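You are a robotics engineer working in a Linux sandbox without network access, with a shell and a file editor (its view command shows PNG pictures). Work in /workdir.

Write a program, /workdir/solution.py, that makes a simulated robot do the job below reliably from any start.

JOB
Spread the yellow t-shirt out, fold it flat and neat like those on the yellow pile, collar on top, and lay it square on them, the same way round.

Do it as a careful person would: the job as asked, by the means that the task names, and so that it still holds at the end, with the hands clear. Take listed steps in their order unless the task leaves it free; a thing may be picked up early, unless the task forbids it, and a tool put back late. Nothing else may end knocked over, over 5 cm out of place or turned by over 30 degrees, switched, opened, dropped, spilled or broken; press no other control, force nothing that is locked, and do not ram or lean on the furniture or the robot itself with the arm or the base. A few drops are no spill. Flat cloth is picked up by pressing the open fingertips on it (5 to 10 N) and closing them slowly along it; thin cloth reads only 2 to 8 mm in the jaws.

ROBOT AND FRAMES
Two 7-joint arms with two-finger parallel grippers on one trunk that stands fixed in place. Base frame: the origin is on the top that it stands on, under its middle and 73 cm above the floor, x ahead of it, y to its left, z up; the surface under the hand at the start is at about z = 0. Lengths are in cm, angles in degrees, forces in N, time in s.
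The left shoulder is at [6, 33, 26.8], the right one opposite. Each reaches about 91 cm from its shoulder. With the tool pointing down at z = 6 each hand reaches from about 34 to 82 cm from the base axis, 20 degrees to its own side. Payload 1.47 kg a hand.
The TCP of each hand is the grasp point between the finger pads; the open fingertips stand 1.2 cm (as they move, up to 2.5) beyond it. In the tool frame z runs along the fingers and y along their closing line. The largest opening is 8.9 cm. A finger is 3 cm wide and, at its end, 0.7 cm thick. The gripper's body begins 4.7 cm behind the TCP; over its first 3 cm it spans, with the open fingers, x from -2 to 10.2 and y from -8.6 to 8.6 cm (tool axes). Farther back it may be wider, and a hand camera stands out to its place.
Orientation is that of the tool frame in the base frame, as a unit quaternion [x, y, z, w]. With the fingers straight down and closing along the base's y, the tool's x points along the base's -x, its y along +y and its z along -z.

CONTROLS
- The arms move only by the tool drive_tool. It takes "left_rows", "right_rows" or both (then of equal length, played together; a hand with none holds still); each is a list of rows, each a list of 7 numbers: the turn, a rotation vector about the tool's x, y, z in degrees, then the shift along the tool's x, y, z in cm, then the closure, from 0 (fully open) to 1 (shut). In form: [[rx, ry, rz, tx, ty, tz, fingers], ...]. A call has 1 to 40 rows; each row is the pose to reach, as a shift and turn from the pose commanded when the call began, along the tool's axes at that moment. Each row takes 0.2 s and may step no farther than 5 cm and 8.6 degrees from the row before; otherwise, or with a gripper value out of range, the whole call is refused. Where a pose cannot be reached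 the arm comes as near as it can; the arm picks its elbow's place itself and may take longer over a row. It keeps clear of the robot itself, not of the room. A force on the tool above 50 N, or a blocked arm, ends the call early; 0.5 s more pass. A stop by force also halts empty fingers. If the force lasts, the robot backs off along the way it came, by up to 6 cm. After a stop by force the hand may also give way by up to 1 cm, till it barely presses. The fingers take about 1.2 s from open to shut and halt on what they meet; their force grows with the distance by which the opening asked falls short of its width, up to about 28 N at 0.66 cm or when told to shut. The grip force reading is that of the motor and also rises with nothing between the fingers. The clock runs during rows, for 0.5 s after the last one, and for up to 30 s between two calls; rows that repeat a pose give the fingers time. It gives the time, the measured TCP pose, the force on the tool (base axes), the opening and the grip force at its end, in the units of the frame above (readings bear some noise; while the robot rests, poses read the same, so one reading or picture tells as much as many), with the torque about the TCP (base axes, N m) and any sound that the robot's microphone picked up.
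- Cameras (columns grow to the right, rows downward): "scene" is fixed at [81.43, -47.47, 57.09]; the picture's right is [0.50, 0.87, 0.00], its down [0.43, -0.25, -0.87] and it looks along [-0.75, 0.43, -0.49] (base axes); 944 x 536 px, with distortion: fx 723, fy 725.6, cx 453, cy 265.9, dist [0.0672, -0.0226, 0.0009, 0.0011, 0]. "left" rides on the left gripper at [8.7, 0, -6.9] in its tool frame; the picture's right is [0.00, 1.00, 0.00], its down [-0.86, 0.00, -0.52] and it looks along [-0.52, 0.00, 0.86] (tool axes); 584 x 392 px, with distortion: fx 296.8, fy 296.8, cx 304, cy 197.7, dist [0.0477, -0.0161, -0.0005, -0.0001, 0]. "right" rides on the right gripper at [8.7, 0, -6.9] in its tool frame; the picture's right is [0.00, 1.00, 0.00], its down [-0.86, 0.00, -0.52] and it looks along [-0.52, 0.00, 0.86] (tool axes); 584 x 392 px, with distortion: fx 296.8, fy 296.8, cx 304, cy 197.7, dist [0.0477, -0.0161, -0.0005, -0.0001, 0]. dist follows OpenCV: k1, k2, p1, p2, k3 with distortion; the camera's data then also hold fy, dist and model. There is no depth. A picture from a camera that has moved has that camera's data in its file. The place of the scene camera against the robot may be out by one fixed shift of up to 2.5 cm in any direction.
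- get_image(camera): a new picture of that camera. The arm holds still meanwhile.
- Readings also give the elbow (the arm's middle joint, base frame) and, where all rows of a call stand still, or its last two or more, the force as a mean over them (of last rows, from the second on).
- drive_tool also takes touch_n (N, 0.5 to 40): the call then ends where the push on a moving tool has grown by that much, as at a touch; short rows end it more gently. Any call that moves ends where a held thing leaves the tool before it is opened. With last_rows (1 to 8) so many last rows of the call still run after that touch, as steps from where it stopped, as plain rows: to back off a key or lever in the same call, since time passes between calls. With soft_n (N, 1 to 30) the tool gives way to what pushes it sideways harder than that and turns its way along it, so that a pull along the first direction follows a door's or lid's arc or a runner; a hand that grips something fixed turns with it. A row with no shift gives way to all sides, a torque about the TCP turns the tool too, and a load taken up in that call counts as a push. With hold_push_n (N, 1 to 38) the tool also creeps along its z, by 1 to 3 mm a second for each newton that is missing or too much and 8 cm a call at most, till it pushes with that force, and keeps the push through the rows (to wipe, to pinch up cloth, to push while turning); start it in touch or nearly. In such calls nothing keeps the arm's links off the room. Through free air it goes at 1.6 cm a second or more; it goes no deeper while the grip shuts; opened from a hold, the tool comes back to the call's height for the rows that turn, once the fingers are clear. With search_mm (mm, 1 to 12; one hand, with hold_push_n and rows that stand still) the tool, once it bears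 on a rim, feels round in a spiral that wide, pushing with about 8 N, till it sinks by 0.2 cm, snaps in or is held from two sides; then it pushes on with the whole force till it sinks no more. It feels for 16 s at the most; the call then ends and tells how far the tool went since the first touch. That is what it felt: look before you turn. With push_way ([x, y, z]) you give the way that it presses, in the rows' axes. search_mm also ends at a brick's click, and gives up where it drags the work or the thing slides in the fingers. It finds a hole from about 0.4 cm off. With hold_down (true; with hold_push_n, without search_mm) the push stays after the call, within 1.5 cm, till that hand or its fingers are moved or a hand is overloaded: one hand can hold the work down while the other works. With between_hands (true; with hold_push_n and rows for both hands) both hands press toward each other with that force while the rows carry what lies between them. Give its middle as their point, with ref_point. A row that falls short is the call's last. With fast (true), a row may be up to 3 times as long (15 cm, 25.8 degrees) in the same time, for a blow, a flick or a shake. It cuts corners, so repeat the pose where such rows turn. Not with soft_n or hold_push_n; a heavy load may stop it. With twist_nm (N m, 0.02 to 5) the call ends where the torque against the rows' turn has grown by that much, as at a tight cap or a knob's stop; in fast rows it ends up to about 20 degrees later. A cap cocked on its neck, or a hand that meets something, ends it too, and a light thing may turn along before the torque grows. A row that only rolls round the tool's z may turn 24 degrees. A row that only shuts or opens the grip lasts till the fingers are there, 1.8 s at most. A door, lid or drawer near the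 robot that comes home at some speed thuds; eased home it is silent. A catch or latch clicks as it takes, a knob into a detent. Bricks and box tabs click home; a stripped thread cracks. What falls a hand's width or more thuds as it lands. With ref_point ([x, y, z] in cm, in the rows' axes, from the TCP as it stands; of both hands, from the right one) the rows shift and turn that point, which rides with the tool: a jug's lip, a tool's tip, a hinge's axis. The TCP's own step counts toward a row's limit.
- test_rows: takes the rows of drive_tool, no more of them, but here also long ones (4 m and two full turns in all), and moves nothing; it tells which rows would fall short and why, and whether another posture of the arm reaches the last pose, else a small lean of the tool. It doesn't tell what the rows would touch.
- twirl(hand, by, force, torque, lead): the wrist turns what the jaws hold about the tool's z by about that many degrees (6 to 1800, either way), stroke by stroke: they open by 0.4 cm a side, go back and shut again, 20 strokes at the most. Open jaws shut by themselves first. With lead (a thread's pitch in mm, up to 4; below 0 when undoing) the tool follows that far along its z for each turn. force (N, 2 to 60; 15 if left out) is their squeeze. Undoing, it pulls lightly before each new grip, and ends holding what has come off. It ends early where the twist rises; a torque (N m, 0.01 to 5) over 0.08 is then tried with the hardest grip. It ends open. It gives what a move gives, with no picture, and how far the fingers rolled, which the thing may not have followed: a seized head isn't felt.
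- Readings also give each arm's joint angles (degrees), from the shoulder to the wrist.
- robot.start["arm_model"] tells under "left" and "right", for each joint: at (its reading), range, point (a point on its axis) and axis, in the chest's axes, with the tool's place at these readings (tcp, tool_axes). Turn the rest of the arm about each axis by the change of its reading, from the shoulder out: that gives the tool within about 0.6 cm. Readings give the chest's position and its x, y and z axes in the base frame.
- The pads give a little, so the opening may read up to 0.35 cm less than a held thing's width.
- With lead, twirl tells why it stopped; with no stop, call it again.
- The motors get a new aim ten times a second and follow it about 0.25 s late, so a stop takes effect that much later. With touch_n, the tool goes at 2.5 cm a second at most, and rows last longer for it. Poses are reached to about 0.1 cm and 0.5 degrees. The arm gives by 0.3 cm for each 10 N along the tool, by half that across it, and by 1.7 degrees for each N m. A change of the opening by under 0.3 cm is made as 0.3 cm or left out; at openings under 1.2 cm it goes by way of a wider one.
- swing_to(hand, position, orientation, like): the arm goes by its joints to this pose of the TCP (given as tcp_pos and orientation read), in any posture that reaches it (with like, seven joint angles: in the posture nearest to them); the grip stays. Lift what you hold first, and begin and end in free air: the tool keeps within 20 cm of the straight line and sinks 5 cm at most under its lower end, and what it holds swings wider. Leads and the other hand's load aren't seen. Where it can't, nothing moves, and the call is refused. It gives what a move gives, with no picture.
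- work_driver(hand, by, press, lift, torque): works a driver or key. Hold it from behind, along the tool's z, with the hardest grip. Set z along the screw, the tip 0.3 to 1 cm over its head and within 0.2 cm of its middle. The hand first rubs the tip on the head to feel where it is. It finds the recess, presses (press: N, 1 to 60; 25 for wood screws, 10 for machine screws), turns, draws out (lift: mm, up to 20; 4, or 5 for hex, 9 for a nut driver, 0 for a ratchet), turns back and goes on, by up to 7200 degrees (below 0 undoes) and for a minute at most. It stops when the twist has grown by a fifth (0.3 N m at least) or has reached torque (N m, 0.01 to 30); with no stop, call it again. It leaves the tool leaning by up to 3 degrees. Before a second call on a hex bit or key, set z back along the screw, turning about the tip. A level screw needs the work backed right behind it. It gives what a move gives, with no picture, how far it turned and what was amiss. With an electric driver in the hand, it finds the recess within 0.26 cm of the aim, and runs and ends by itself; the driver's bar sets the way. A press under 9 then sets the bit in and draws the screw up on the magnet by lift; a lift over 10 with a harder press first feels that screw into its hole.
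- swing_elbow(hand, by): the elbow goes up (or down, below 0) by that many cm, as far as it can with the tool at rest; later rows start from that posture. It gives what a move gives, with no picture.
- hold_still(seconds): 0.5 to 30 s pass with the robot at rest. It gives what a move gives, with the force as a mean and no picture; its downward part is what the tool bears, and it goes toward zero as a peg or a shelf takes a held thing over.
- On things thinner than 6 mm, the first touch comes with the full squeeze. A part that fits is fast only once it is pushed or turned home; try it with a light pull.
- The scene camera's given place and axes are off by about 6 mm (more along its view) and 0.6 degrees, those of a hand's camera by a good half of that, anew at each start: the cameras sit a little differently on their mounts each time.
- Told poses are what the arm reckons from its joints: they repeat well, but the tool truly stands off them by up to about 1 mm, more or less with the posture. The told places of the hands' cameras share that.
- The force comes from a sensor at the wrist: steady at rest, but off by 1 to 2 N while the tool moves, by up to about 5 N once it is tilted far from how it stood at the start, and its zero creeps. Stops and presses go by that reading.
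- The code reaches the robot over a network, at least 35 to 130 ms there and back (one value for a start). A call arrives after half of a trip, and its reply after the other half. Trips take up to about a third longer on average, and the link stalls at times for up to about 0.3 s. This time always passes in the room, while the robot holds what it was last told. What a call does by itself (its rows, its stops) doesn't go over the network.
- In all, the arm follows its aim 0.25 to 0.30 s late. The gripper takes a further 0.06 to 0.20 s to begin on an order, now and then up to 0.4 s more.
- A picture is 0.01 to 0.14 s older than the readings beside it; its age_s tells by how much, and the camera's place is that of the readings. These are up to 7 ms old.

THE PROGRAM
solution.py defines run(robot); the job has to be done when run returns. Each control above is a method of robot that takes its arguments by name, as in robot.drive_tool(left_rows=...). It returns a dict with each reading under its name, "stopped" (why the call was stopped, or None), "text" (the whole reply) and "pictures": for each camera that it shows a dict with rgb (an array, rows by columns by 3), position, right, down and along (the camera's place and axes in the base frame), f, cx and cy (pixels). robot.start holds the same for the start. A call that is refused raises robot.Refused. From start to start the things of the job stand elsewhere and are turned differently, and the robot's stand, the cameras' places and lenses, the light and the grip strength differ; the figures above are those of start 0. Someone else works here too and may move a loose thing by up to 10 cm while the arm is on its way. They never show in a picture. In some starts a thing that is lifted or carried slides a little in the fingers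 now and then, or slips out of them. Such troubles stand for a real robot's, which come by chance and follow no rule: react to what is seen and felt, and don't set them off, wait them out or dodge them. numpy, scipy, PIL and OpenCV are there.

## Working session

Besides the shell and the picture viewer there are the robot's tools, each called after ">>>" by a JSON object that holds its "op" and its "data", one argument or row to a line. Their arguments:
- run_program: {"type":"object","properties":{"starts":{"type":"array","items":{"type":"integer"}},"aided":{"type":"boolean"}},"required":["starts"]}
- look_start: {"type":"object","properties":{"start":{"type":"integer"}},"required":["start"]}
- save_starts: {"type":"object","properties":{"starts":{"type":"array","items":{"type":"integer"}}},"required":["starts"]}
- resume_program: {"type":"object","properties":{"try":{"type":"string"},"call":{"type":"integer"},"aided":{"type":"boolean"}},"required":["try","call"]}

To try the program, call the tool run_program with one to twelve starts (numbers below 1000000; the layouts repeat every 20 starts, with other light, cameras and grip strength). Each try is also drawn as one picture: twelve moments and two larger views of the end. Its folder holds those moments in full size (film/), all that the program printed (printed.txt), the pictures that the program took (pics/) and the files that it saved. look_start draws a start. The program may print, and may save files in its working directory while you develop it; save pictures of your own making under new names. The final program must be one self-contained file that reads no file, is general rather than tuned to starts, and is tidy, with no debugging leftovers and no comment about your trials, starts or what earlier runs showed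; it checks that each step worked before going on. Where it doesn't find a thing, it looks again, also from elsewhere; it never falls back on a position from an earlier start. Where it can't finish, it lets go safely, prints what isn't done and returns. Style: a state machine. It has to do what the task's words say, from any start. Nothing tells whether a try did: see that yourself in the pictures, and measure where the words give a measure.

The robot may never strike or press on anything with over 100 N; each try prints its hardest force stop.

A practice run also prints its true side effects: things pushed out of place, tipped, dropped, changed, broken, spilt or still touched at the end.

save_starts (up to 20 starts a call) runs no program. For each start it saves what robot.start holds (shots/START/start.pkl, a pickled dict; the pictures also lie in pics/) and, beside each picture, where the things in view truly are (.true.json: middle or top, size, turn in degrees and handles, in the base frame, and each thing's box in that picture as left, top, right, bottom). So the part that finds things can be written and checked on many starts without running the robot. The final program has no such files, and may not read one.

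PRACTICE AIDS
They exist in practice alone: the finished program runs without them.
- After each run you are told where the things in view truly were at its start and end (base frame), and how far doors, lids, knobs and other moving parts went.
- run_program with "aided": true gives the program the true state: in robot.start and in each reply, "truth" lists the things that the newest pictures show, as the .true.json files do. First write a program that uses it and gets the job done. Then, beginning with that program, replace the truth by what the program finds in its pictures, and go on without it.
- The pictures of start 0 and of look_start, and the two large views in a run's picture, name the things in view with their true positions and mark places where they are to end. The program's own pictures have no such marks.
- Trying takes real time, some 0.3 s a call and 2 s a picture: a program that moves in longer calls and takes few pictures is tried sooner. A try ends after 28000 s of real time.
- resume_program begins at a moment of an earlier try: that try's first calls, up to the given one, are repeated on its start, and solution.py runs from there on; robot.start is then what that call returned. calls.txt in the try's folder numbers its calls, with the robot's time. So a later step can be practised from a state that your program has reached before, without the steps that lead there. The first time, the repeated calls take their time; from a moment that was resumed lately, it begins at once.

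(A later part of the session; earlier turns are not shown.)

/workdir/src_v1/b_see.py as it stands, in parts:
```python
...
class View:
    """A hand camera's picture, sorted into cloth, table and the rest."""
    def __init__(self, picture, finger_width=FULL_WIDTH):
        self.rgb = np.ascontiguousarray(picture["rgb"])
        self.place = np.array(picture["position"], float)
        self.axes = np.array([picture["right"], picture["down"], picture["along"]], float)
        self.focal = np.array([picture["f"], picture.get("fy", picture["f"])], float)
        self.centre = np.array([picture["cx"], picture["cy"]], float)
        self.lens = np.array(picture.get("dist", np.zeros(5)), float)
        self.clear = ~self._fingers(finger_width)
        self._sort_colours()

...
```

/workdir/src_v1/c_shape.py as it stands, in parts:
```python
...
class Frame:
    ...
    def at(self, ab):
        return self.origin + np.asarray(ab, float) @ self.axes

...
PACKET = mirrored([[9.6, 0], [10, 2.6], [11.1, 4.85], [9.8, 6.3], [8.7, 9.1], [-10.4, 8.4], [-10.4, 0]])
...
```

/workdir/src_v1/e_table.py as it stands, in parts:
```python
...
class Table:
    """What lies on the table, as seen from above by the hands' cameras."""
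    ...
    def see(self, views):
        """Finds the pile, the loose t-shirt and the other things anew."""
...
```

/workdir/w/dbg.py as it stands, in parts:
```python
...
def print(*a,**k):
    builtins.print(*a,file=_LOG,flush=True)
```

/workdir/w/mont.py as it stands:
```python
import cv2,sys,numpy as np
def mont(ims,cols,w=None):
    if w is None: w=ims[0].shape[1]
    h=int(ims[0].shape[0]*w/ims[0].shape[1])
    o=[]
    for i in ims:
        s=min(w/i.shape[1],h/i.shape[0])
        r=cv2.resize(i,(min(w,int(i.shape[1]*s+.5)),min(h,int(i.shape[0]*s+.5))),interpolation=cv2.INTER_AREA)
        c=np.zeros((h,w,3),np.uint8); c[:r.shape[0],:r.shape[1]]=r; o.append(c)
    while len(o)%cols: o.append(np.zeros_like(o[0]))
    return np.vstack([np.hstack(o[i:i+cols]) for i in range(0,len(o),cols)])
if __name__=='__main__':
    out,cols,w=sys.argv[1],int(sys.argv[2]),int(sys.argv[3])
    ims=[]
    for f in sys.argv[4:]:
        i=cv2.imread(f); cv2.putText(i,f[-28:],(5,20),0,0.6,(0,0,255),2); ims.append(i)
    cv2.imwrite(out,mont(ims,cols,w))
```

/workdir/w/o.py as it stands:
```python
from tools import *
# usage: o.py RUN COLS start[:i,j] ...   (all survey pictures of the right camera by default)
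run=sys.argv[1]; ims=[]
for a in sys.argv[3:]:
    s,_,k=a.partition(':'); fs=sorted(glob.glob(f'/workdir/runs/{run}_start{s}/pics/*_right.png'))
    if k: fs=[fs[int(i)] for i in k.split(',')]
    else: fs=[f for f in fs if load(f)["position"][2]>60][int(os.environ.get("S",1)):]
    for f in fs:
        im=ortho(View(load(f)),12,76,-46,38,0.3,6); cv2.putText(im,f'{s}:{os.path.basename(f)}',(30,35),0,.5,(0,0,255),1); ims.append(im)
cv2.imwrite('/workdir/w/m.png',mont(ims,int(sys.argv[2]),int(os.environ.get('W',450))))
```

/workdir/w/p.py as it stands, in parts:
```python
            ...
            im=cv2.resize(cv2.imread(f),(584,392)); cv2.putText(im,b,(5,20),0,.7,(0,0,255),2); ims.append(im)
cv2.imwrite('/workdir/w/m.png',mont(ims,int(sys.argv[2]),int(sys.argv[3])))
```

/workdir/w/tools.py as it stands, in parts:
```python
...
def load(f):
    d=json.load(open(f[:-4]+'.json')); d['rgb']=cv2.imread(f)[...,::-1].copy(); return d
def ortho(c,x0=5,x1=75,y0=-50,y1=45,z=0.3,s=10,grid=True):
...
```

```bash
cd /workdir; ls runs/021_start0 runs/021_start0/film; ls runs/021_start0/pics | tail -5; cat w/tools.py | head -50; cat w/dbg.py
```

```text
runs/021_start0:
calls.txt
film
film.png
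log.txt
pics
printed.txt
solution.py

runs/021_start0/film:
00_0s.png
01_21s.png
02_47s.png
03_65s.png
04_97s.png
05_119s.png
06_162s.png
07_193s.png
08_245s.png
09_287s.png
10_357s.png
11_407s.png
202_right.png
220_left.json
220_left.png
221_right.json
221_right.png
import json,glob,sys,pickle,os
import numpy as np, cv2
sys.path.insert(0,'/workdir/w')
from mont import mont
np.set_printoptions(precision=1,suppress=True,linewidth=200)
for f in sorted(glob.glob('/workdir/src/[a-y]_*.py')): exec(compile(open(f).read(),f,'exec'))
def load(f):
    d=json.load(open(f[:-4]+'.json')); d['rgb']=cv2.imread(f)[...,::-1].copy(); return d
def ortho(c,x0=5,x1=75,y0=-50,y1=45,z=0.3,s=10,grid=True):
    X,Y=np.meshgrid(x1-np.arange(int((x1-x0)*s))/s,y1-np.arange(int((y1-y0)*s))/s,indexing='ij')
    uv=c.project(np.stack([X,Y,X*0+z],-1)).astype(np.float32)
    im=cv2.remap(c.rgb[...,::-1],uv[...,0],uv[...,1],cv2.INTER_CUBIC)
    if grid:
        for x in range(-20,100,10):
            for y in range(-80,80,10):
                p=(int((y1-y)*s),int((x1-x)*s)); cv2.drawMarker(im,p,(0,0,0),cv2.MARKER_CROSS,6)
            cv2.putText(im,str(x),(2,int((x1-x)*s)+4),0,.4,(0,0,255),1)
        for y in range(-80,80,10): cv2.putText(im,str(y),(int((y1-y)*s)-10,12),0,.4,(0,0,255),1)
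    return im
def edge(im,m,col):
    c,_=cv2.findContours(m.astype(np.uint8),cv2.RETR_LIST,cv2.CHAIN_APPROX_NONE); cv2.drawContours(im,c,-1,col,1)
def classes(M):
    c=np.zeros(GRID.shape[:2]+(3,),np.uint8); c[M.seen]=90
    for m,col in ((M.bare,(120,60,0)),(M.yellow,(0,200,200)),(M.red,(0,0,255)),(M.green,(0,255,0)),(M.violet,(255,0,255))): c[m]=col
    return c
import time
T0=time.time()
class Spy:
    def __init__(s,r):
        s.r=r; s.start=r.start; s.Refused=r.Refused; s.truth=r.start.get('truth'); s.n=0
    def __getattr__(s,name):
        f=getattr(s.r,name)
        def g(**kw):
            L=f(**kw); s.n+=1
            if name=='get_image':
                t=''
                if L.get('truth'):
                    s.truth=L['truth']
                    for x in L['truth']:
                        if x['name']=='yellow t-shirt': t=f"own {x['own_corners']} neck {x['neck']} open {x['lies_open']} top {x['top_z']}"
                print(f"  #{s.n} pic {kw['camera']} {t}",flush=True)
            elif name!='test_rows':
                n=len(kw.get('left_rows') or kw.get('right_rows') or [])
                notes=[l for l in L['text'].split('\n') if not l.startswith(('clock','left_','right_','chest','left joints','right joints'))]
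                print(f"  #{s.n} {name[:5]}{n} t={L['clock']} R={time.time()-T0:.0f}",*[f"|{h[0]} {L[h+'_tcp_pos']} F{L[h+'_ft_force']} w{L[h+'_grip_width']} q={np.round(L[h+'_joint angles']).astype(int).tolist()} e={np.round(L[h+'_elbow']).astype(int).tolist()}" for h in HANDS],*notes,flush=True)
            return L
        return g
import builtins
_LOG=open('log.txt','w')
def print(*a,**k):
    builtins.print(*a,file=_LOG,flush=True)
```

```bash
cd /workdir; cat > w/pe.py <<'EOF'
from tools import *
# end state on the pile: ortho crop of last left picture + crop of the scene film
run=sys.argv[1]; ims=[]
for s in sys.argv[2:]:
    fs=sorted(glob.glob(f'/workdir/runs/{run}_start{s}/pics/*_left.png')); fs=[f for f in fs if load(f)["position"][2]>60]
    T=Table([(6,33),(6,-33),(0,0)]); T.see([View(load(fs[0])),View(load(fs[0].replace(os.path.basename(fs[0])[:3],'%03d'%(int(os.path.basename(fs[0])[:3])+1)).replace('left','right')))])
    c=T.pile.origin
    im=ortho(View(load(fs[-1])),c[0]-18,c[0]+18,c[1]-18,c[1]+18,5.5,12,False)
    P=T.pile.at(PACKET); pts=np.c_[(c[1]+18-P[:,1])*12,(c[0]+18-P[:,0])*12].astype(np.int32); cv2.polylines(im,[pts],True,(0,0,255),1)
    cv2.putText(im,s,(5,20),0,.7,(0,0,255),2); ims.append(im)
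    f=sorted(glob.glob(f'/workdir/runs/{run}_start{s}/film/*.png'))[-1]; sc=cv2.imread(f)
    p=load(f'/workdir/runs/{run}_start{s}/pics/000_scene.png') if os.path.exists(f'/workdir/runs/{run}_start{s}/pics/000_scene.png') else None
    if p:
        v=np.array([p['right'],p['down'],p['along']])@(np.r_[c,4]-p['position']); u=v[:2]/v[2]*p['f']+[p['cx'],p['cy']]; u*=sc.shape[1]/p['rgb'].shape[1]
        r=int(110*sc.shape[1]/944); sc=cv2.getRectSubPix(sc,(2*r,2*r),tuple(map(float,u)))
    ims.append(cv2.resize(sc,(432,432),interpolation=cv2.INTER_CUBIC))
cv2.imwrite('/workdir/w/m.png',mont(ims,int(os.environ.get('C',4)),int(os.environ.get('W',400))))
EOF
python3 w/pe.py 021 0 2 5 6; python3 -c "
import cv2;print(cv2.imread('/workdir/runs/021_start0/film/11_407s.png').shape)"; ls runs/021_start0/pics | head -4
```

```text
(400, 640, 3)
000_left.json
000_left.png
000_right.json
000_right.png
```

View /workdir/w/m.png

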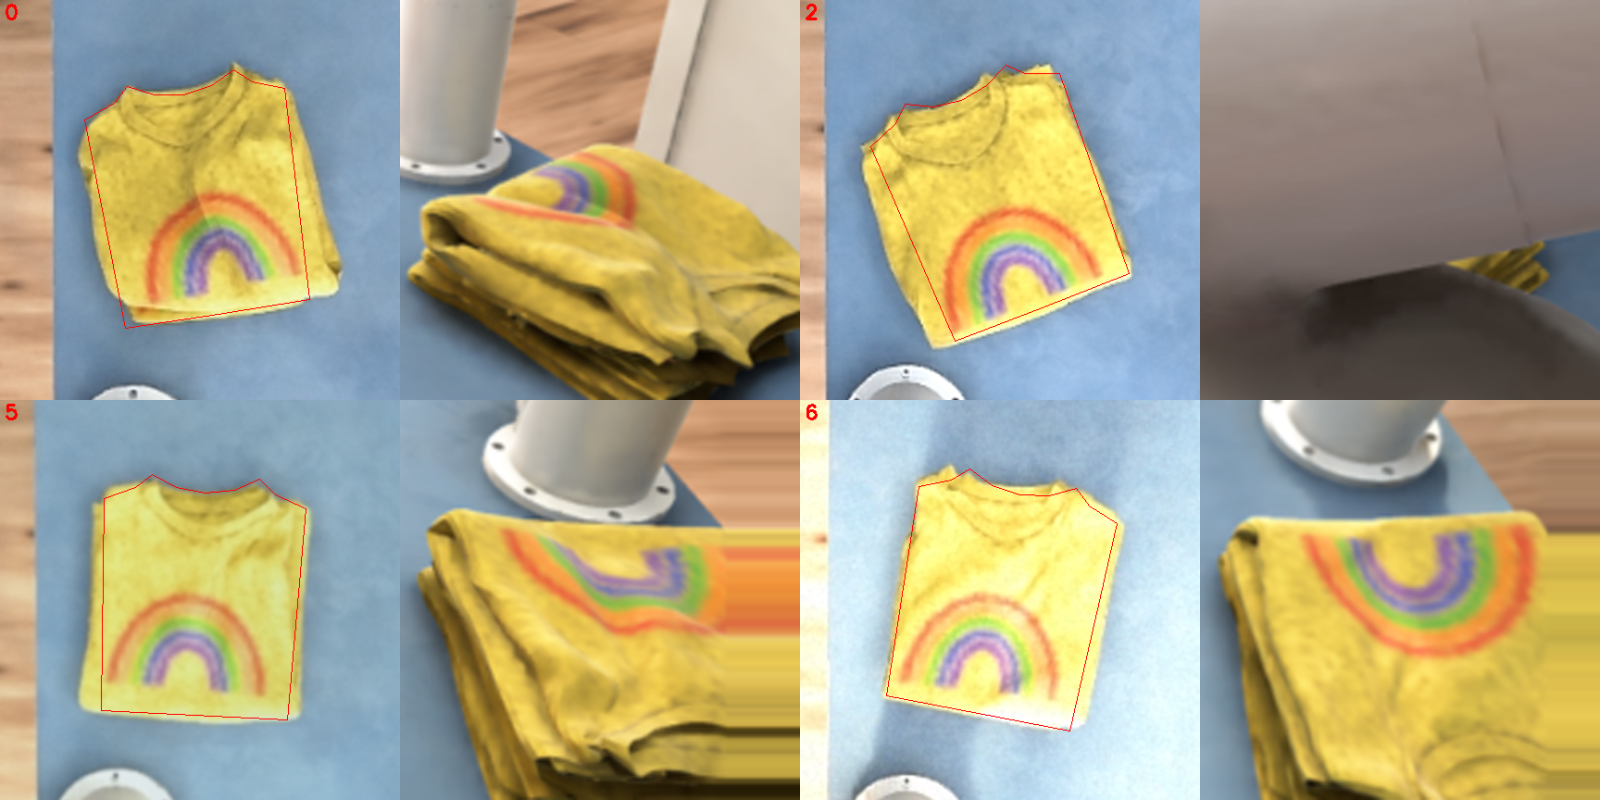

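```bash
cd /workdir; python3 - <<'EOF'
import cv2,numpy as np
ims=[]
for s in (0,2,5,6):
    im=cv2.imread(f'runs/021_start{s}/film.png'); print(im.shape)
    ims.append(im)
h=ims[0].shape[0]
cv2.imwrite('w/m.png',np.vstack([i[int(h*0.57):] for i in ims[:4]]))
EOF
cat runs/021_start0/printed.txt | tail -30
```

```text
(1000, 1280, 3)
(1000, 1280, 3)
(1000, 1280, 3)
(1000, 1280, 3)
```

View /workdir/w/m.png

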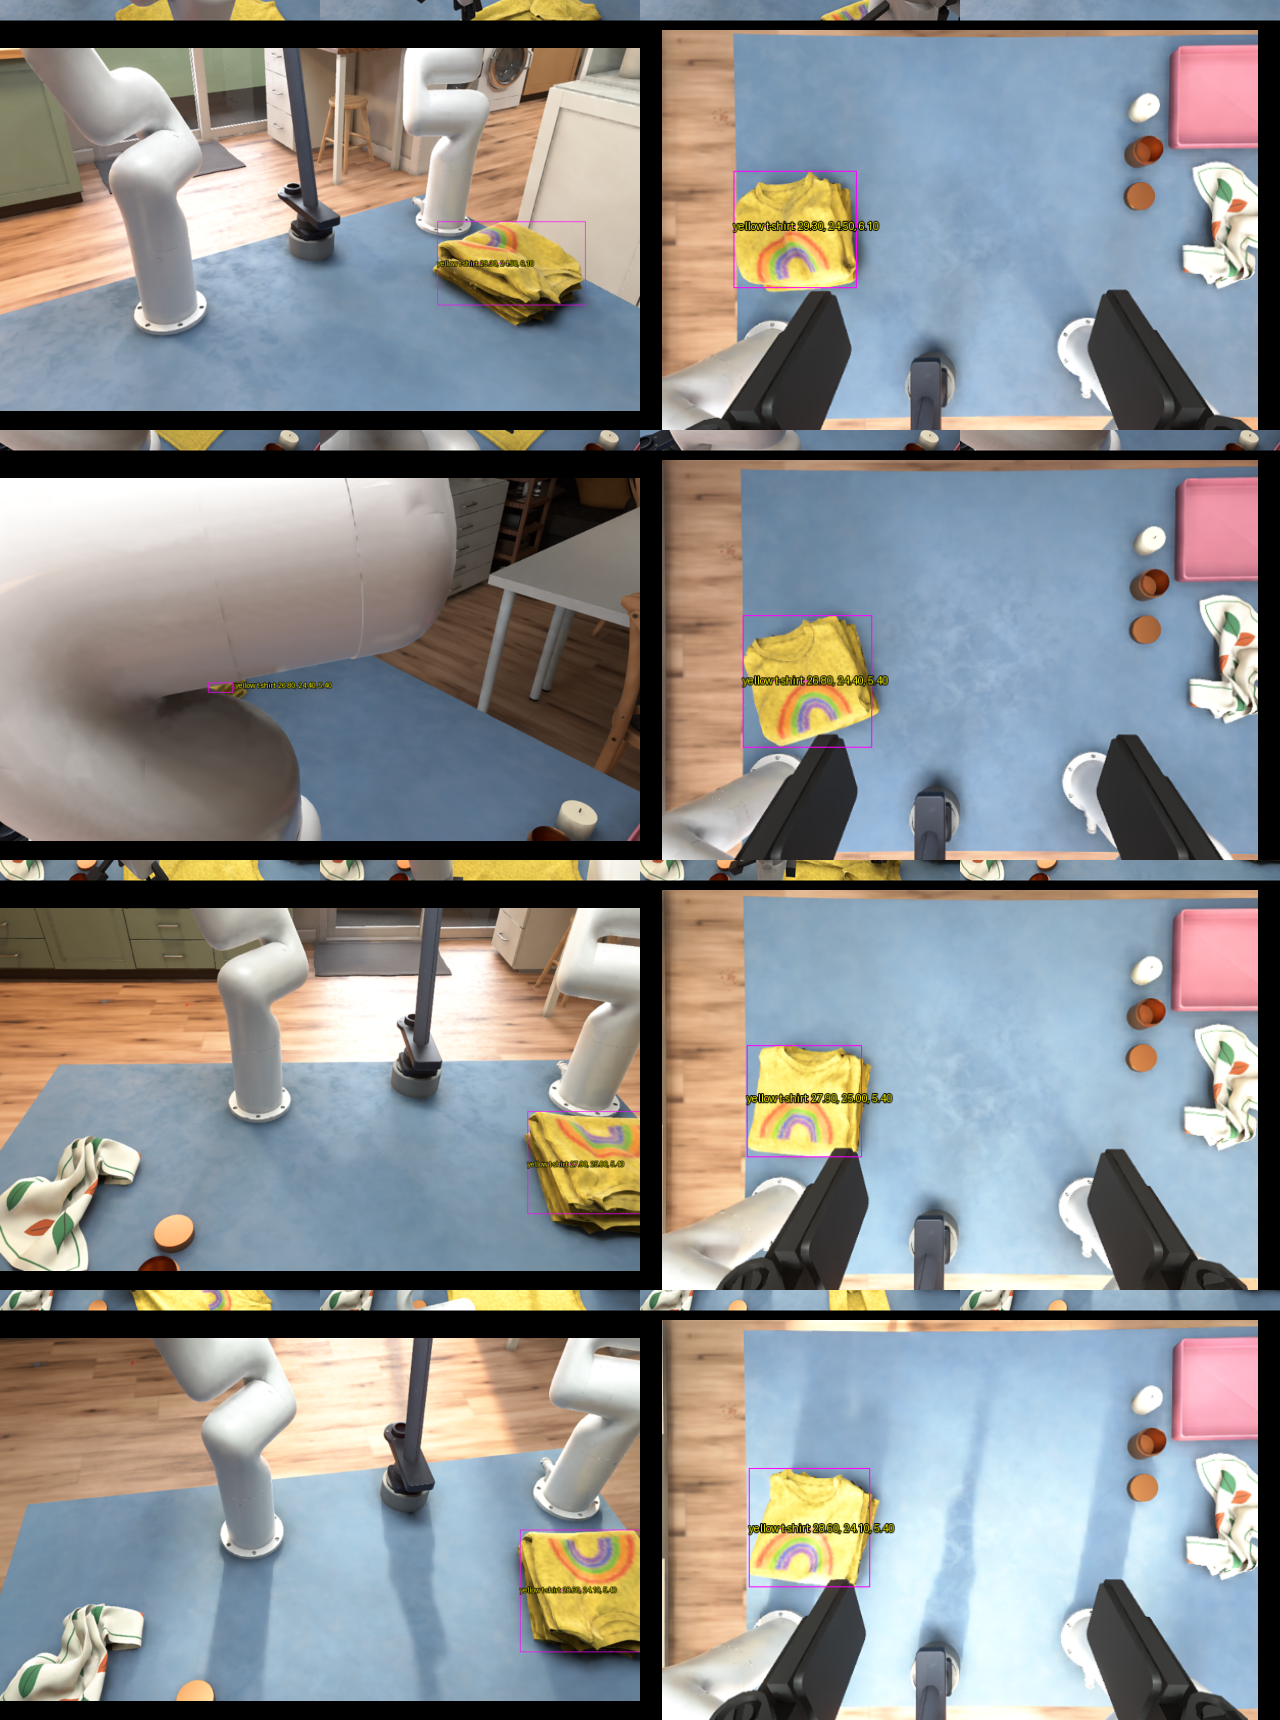

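```bash
cd /workdir; for s in 0 2 5 6; do grep "pic" runs/021_start$s/log.txt | tail -6 | grep right | cut -c1-260; done; ls runs/021_start0/pics/*.true.json 2>/dev/null | head -2; cat shots/0/pics/000_left.true.json | head -60 | tr -d '\n ' | cut -c1-1500
```

```text
  #152 pic right own [[60.2, -4.0, 1.8], [61.0, -12.2, 2.5], [30.6, 0.5, 1.7], [29.6, -9.5, 1.0]] neck [22.0, -3.0, 0.2] open 0.52 top 2.8
  #167 pic right own [[59.5, -4.7, 0.9], [60.1, -12.8, 1.5], [56.1, -4.5, 1.1], [53.3, -13.3, 1.5]] neck [62.1, -10.4, 0.4] open 0.27 top 3.7
  #184 pic right own [[28.9, 17.0, 4.1], [38.6, 24.5, 5.2], [31.4, 25.1, 4.2], [29.0, 28.9, 4.4]] neck [40.3, 27.7, 4.3] open 0.28 top 9.0
  #140 pic right own [[61.8, -6.5, 0.8], [61.6, -12.3, 1.1], [30.8, 1.1, 1.2], [29.2, -8.7, 1.2]] neck [21.1, -2.6, 0.2] open 0.55 top 2.6
  #155 pic right own [[61.0, -6.0, 0.8], [60.9, -12.6, 1.0], [48.5, -7.8, 0.4], [51.3, -11.9, 1.5]] neck [61.5, -7.6, 0.9] open 0.28 top 3.9
  #172 pic right own [[35.7, 30.8, 5.6], [39.2, 24.3, 5.0], [25.6, 21.5, 4.6], [26.7, 21.3, 6.1]] neck [36.7, 29.4, 5.0] open 0.28 top 8.6
  #198 pic right own [[60.8, -5.6, 1.7], [61.2, -15.1, 0.9], [31.6, 1.1, 1.5], [29.0, -10.5, 0.8]] neck [21.3, -4.4, 0.2] open 0.52 top 3.4
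  #213 pic right own [[60.2, -5.7, 1.5], [60.8, -15.0, 1.1], [49.3, -8.2, 0.5], [52.1, -13.1, 1.7]] neck [59.4, -10.8, 0.7] open 0.27 top 3.7
  #231 pic right own [[37.4, 28.6, 5.9], [38.1, 18.5, 5.2], [26.2, 24.4, 4.6], [29.9, 20.6, 5.6]] neck [37.8, 23.7, 4.7] open 0.27 top 8.0
  #163 pic right own [[62.2, -6.0, 1.5], [61.5, -13.5, 1.1], [30.0, 1.1, 1.3], [29.6, -9.4, 1.3]] neck [20.6, -1.6, 0.3] open 0.53 top 2.7
  #178 pic right own [[61.7, -6.2, 1.1], [61.7, -13.9, 1.1], [56.6, -4.0, 0.9], [52.9, -13.9, 1.3]] neck [62.8, -7.3, 1.2] open 0.27 top 4.3
  #195 pic right own [[39.0, 25.5, 5.3], [37.5, 17.4, 5.3], [32.8, 27.3, 5.2], [27.2, 19.7, 5.7]] neck [39.8, 23.8, 5.6] open 0.27 top 9.0
{"time_s":0.0,"things":[{"name":"yellowt-shirt","centre":[29.6,-20.0,2.8],"corners":[[38.9,-26.3,0.1],[29.6,-8.3,2.3],[20.6,-16.0,0.7],[29.3,-31.1,1.2]],"top_z":7.1,"own_corners":[[25.3,-22.8,0.2],[27.6,-17.1,0.2],[23.9,-14.9,1.0],[30.8,-26.7,0.1]],"lies_open":0.21,"neck":[35.6,-18.2,1.5],"box":[11,-8,192,31]},{"name":"candletinlid","centre":[38.0,-44.0,0.7],"size":[5.9,5.9,1.4],"yaw":-90.0,"tilt":0,"foot_top_z":[0.0,1.5]},{"name":"giftcandletin","centre":[47.0,-44.0,2.3],"size":[5.8,5.8,4.5],"yaw":-90.0,"tilt":0,"foot_top_z":[0.0,4.5]},{"name":"giftcandle","centre":[56.0,-44.0,1.8],"size":[4.7,4.7,3.6],"yaw":-90.0,"tilt":0,"foot_top_z":[0.0,3.6],"box":[-1,175,6,196]},{"name":"leafcloth","centre":[28.4,-61.2,2.1],"corners":[[43.9,-54.9,1.0],[22.0,-52.9,1.6],[22.4,-65.7,2.6],[38.4,-70.2,0.1]],"top_z":6.2,"own_corners":[[18.5,-60.0,1.0],[27.3,-57.9,0.1],[43.9,-54.9,1.0],[28.4,-72.2,0.2]],"lies_open":0.28},{"name":"foldedyellowt-shirt","centre":[30.4,26.4,3.1],"size":[18.9,22.9,2.1],"yaw":-82.0,"tilt":0,"foot_top_z":[2.1,4.2],"box":[526,-8,610,64]},{"name":"foldedyellowt-shirt","centre":[30.6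,26.1,1.0],"size":[18.9,22.9,2.1],"yaw":-84.0,"tilt":0,"foot_top_z":[-0.2,2.2],"box":[505,-7,557,55]},{"name":"pinkgifttray","centre":[58.0,-62.5,1.5],"size":[24.5,20.0,3.0],"yaw":-90.0,"tilt":0,"foot_top_z":[0.0,3.0]}]}
```

```bash
cd /workdir; W=320 python3 w/o.py 021 6 0 2 5 6
```

```text
(no output)
```

View /workdir/w/m.png

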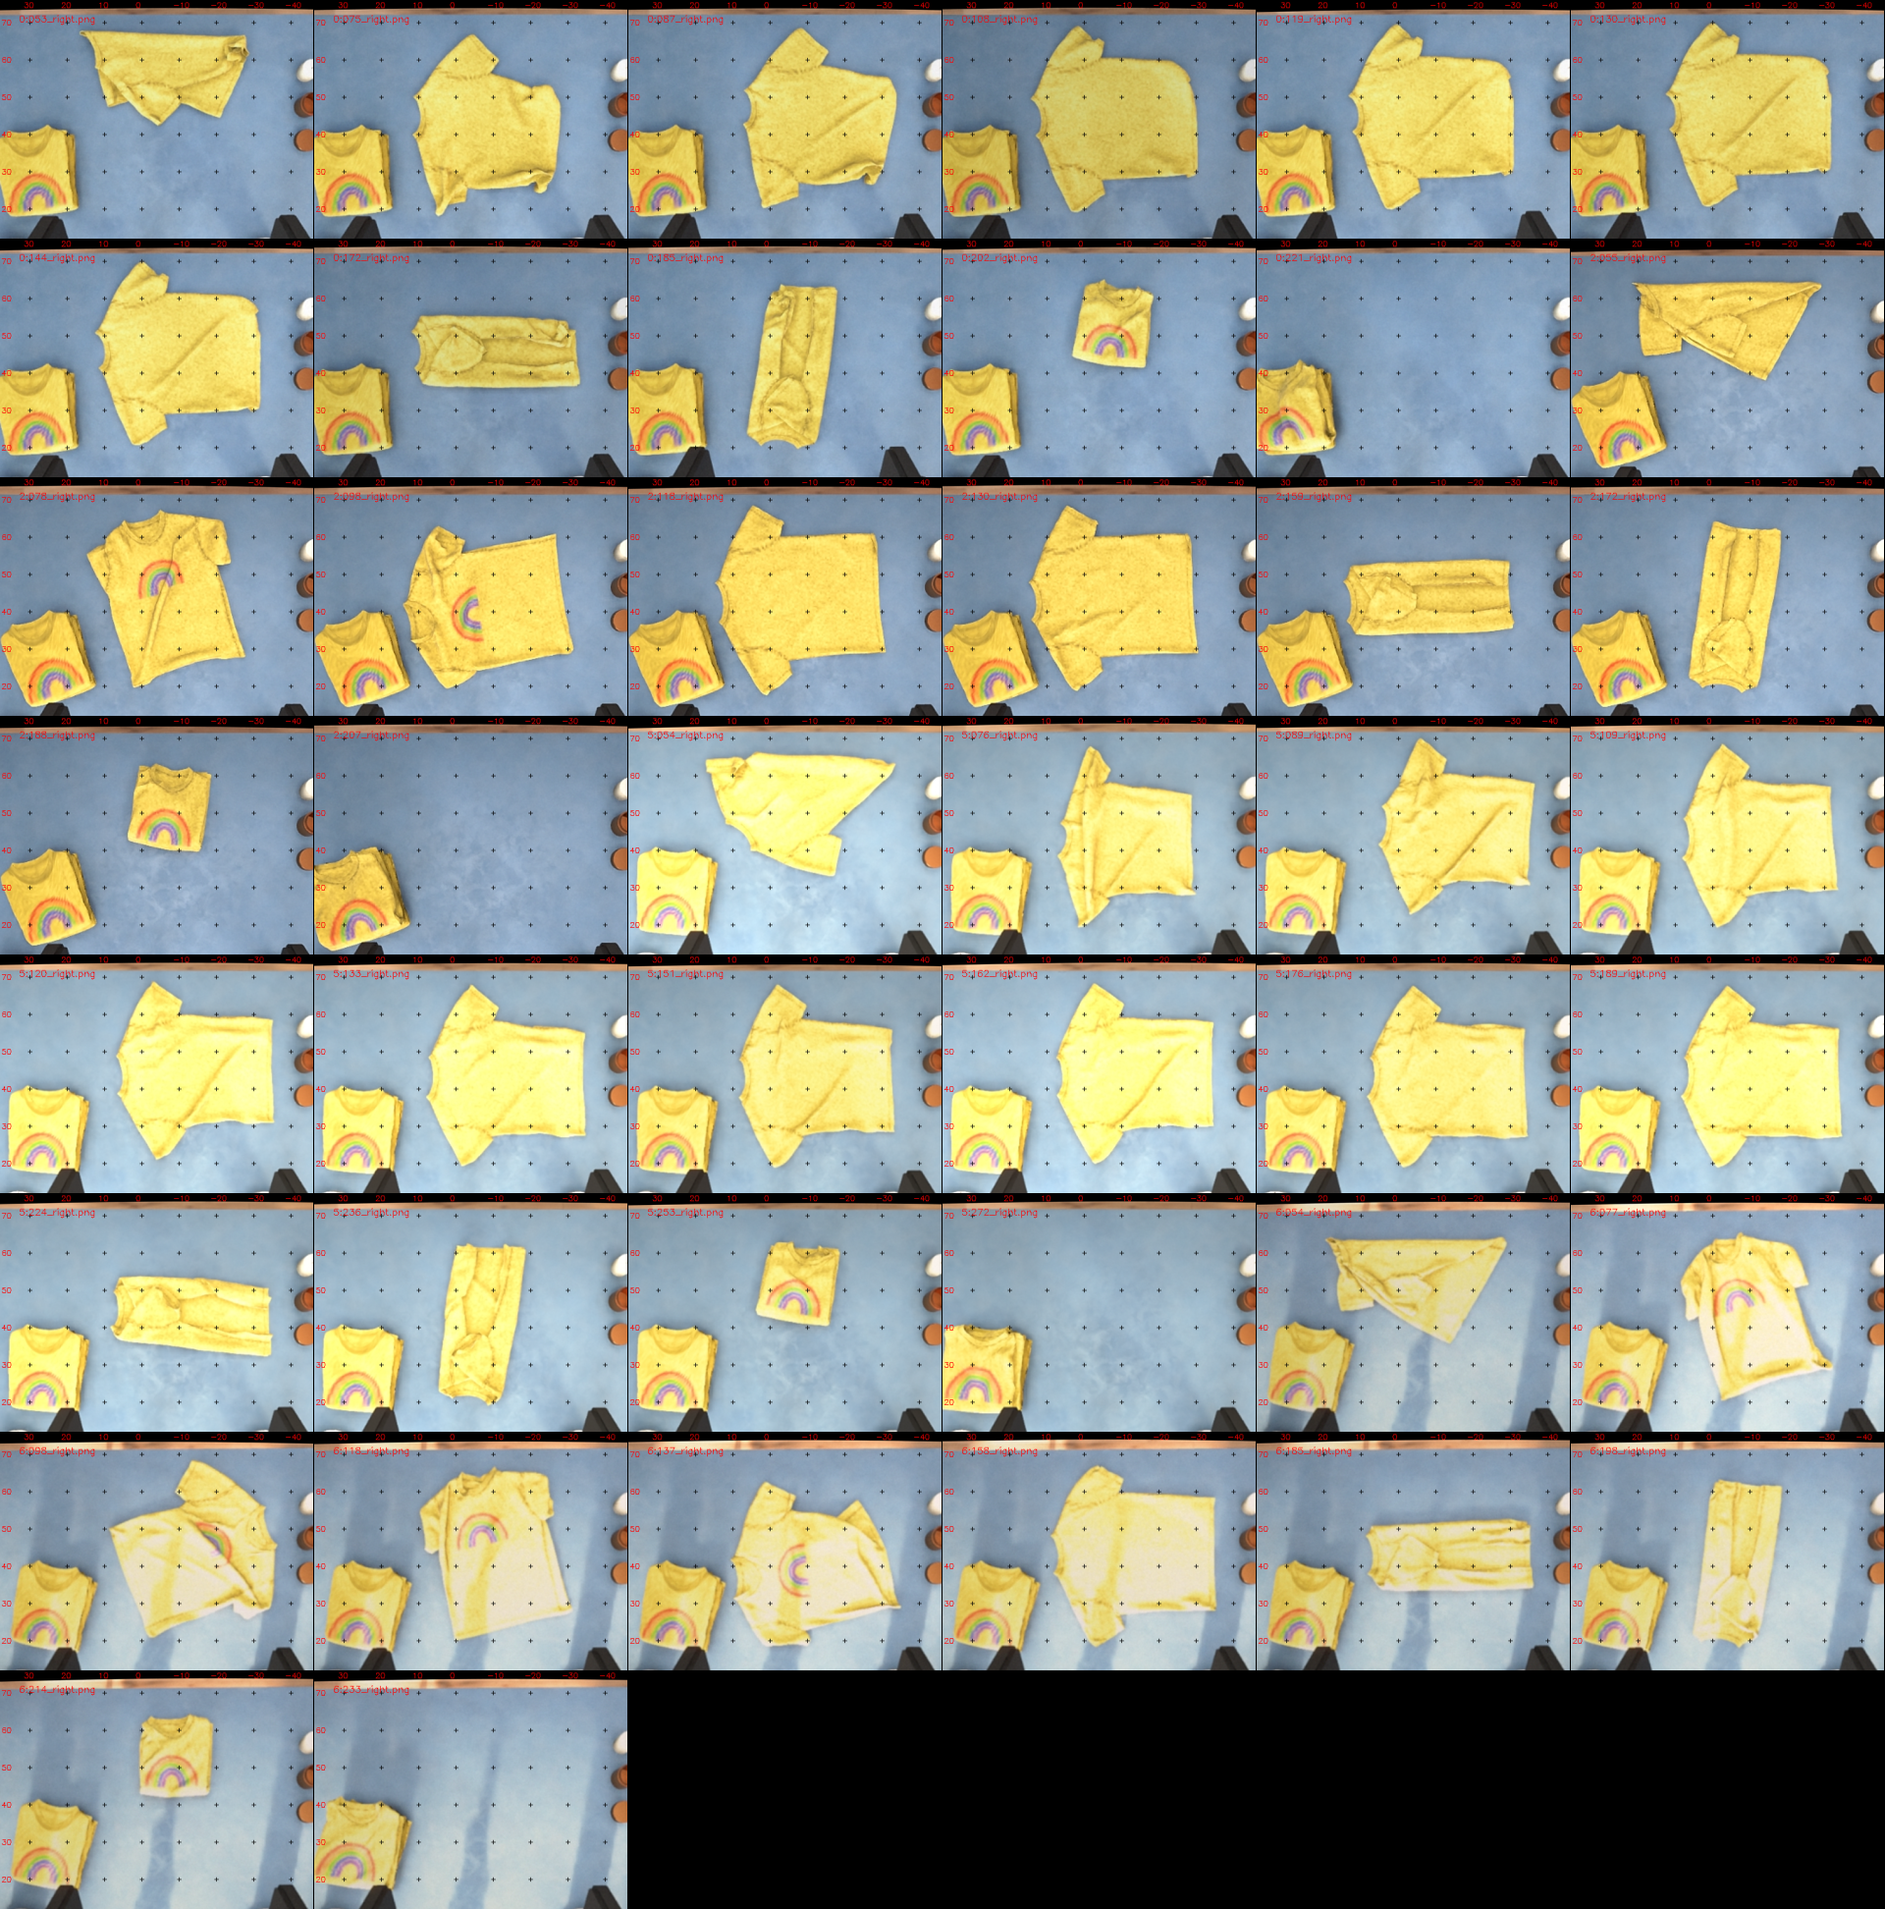

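```bash
cd /workdir; W=250 python3 w/o.py 021 8 1 8 10 13
```

```text
(no output)
```

View /workdir/w/m.png

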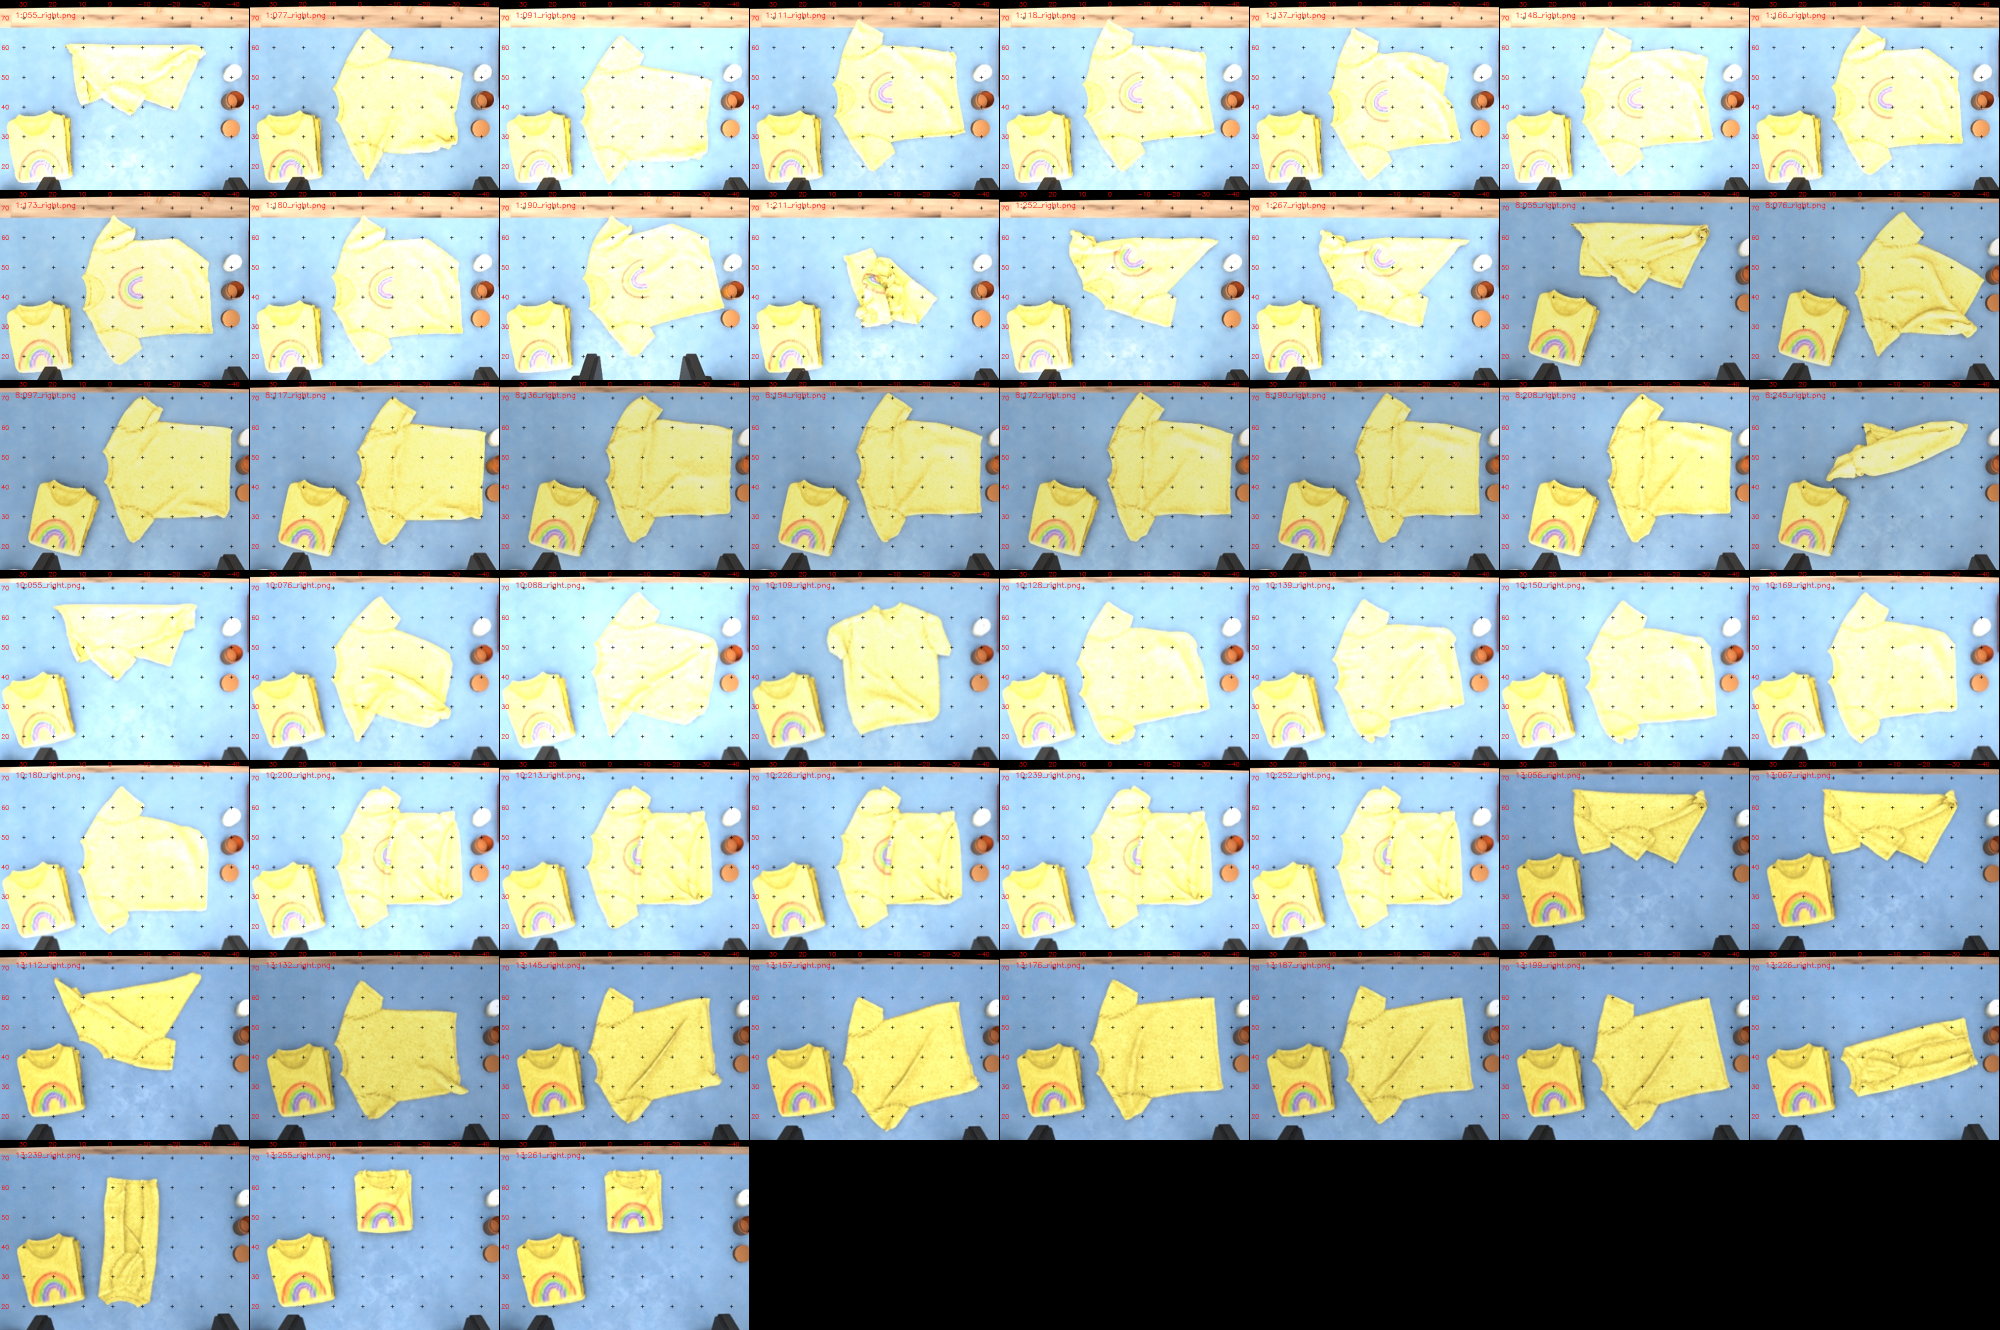

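```bash
cd /workdir; W=250 python3 w/o.py 021 8 3 4 14 15
```

```text
(no output)
```

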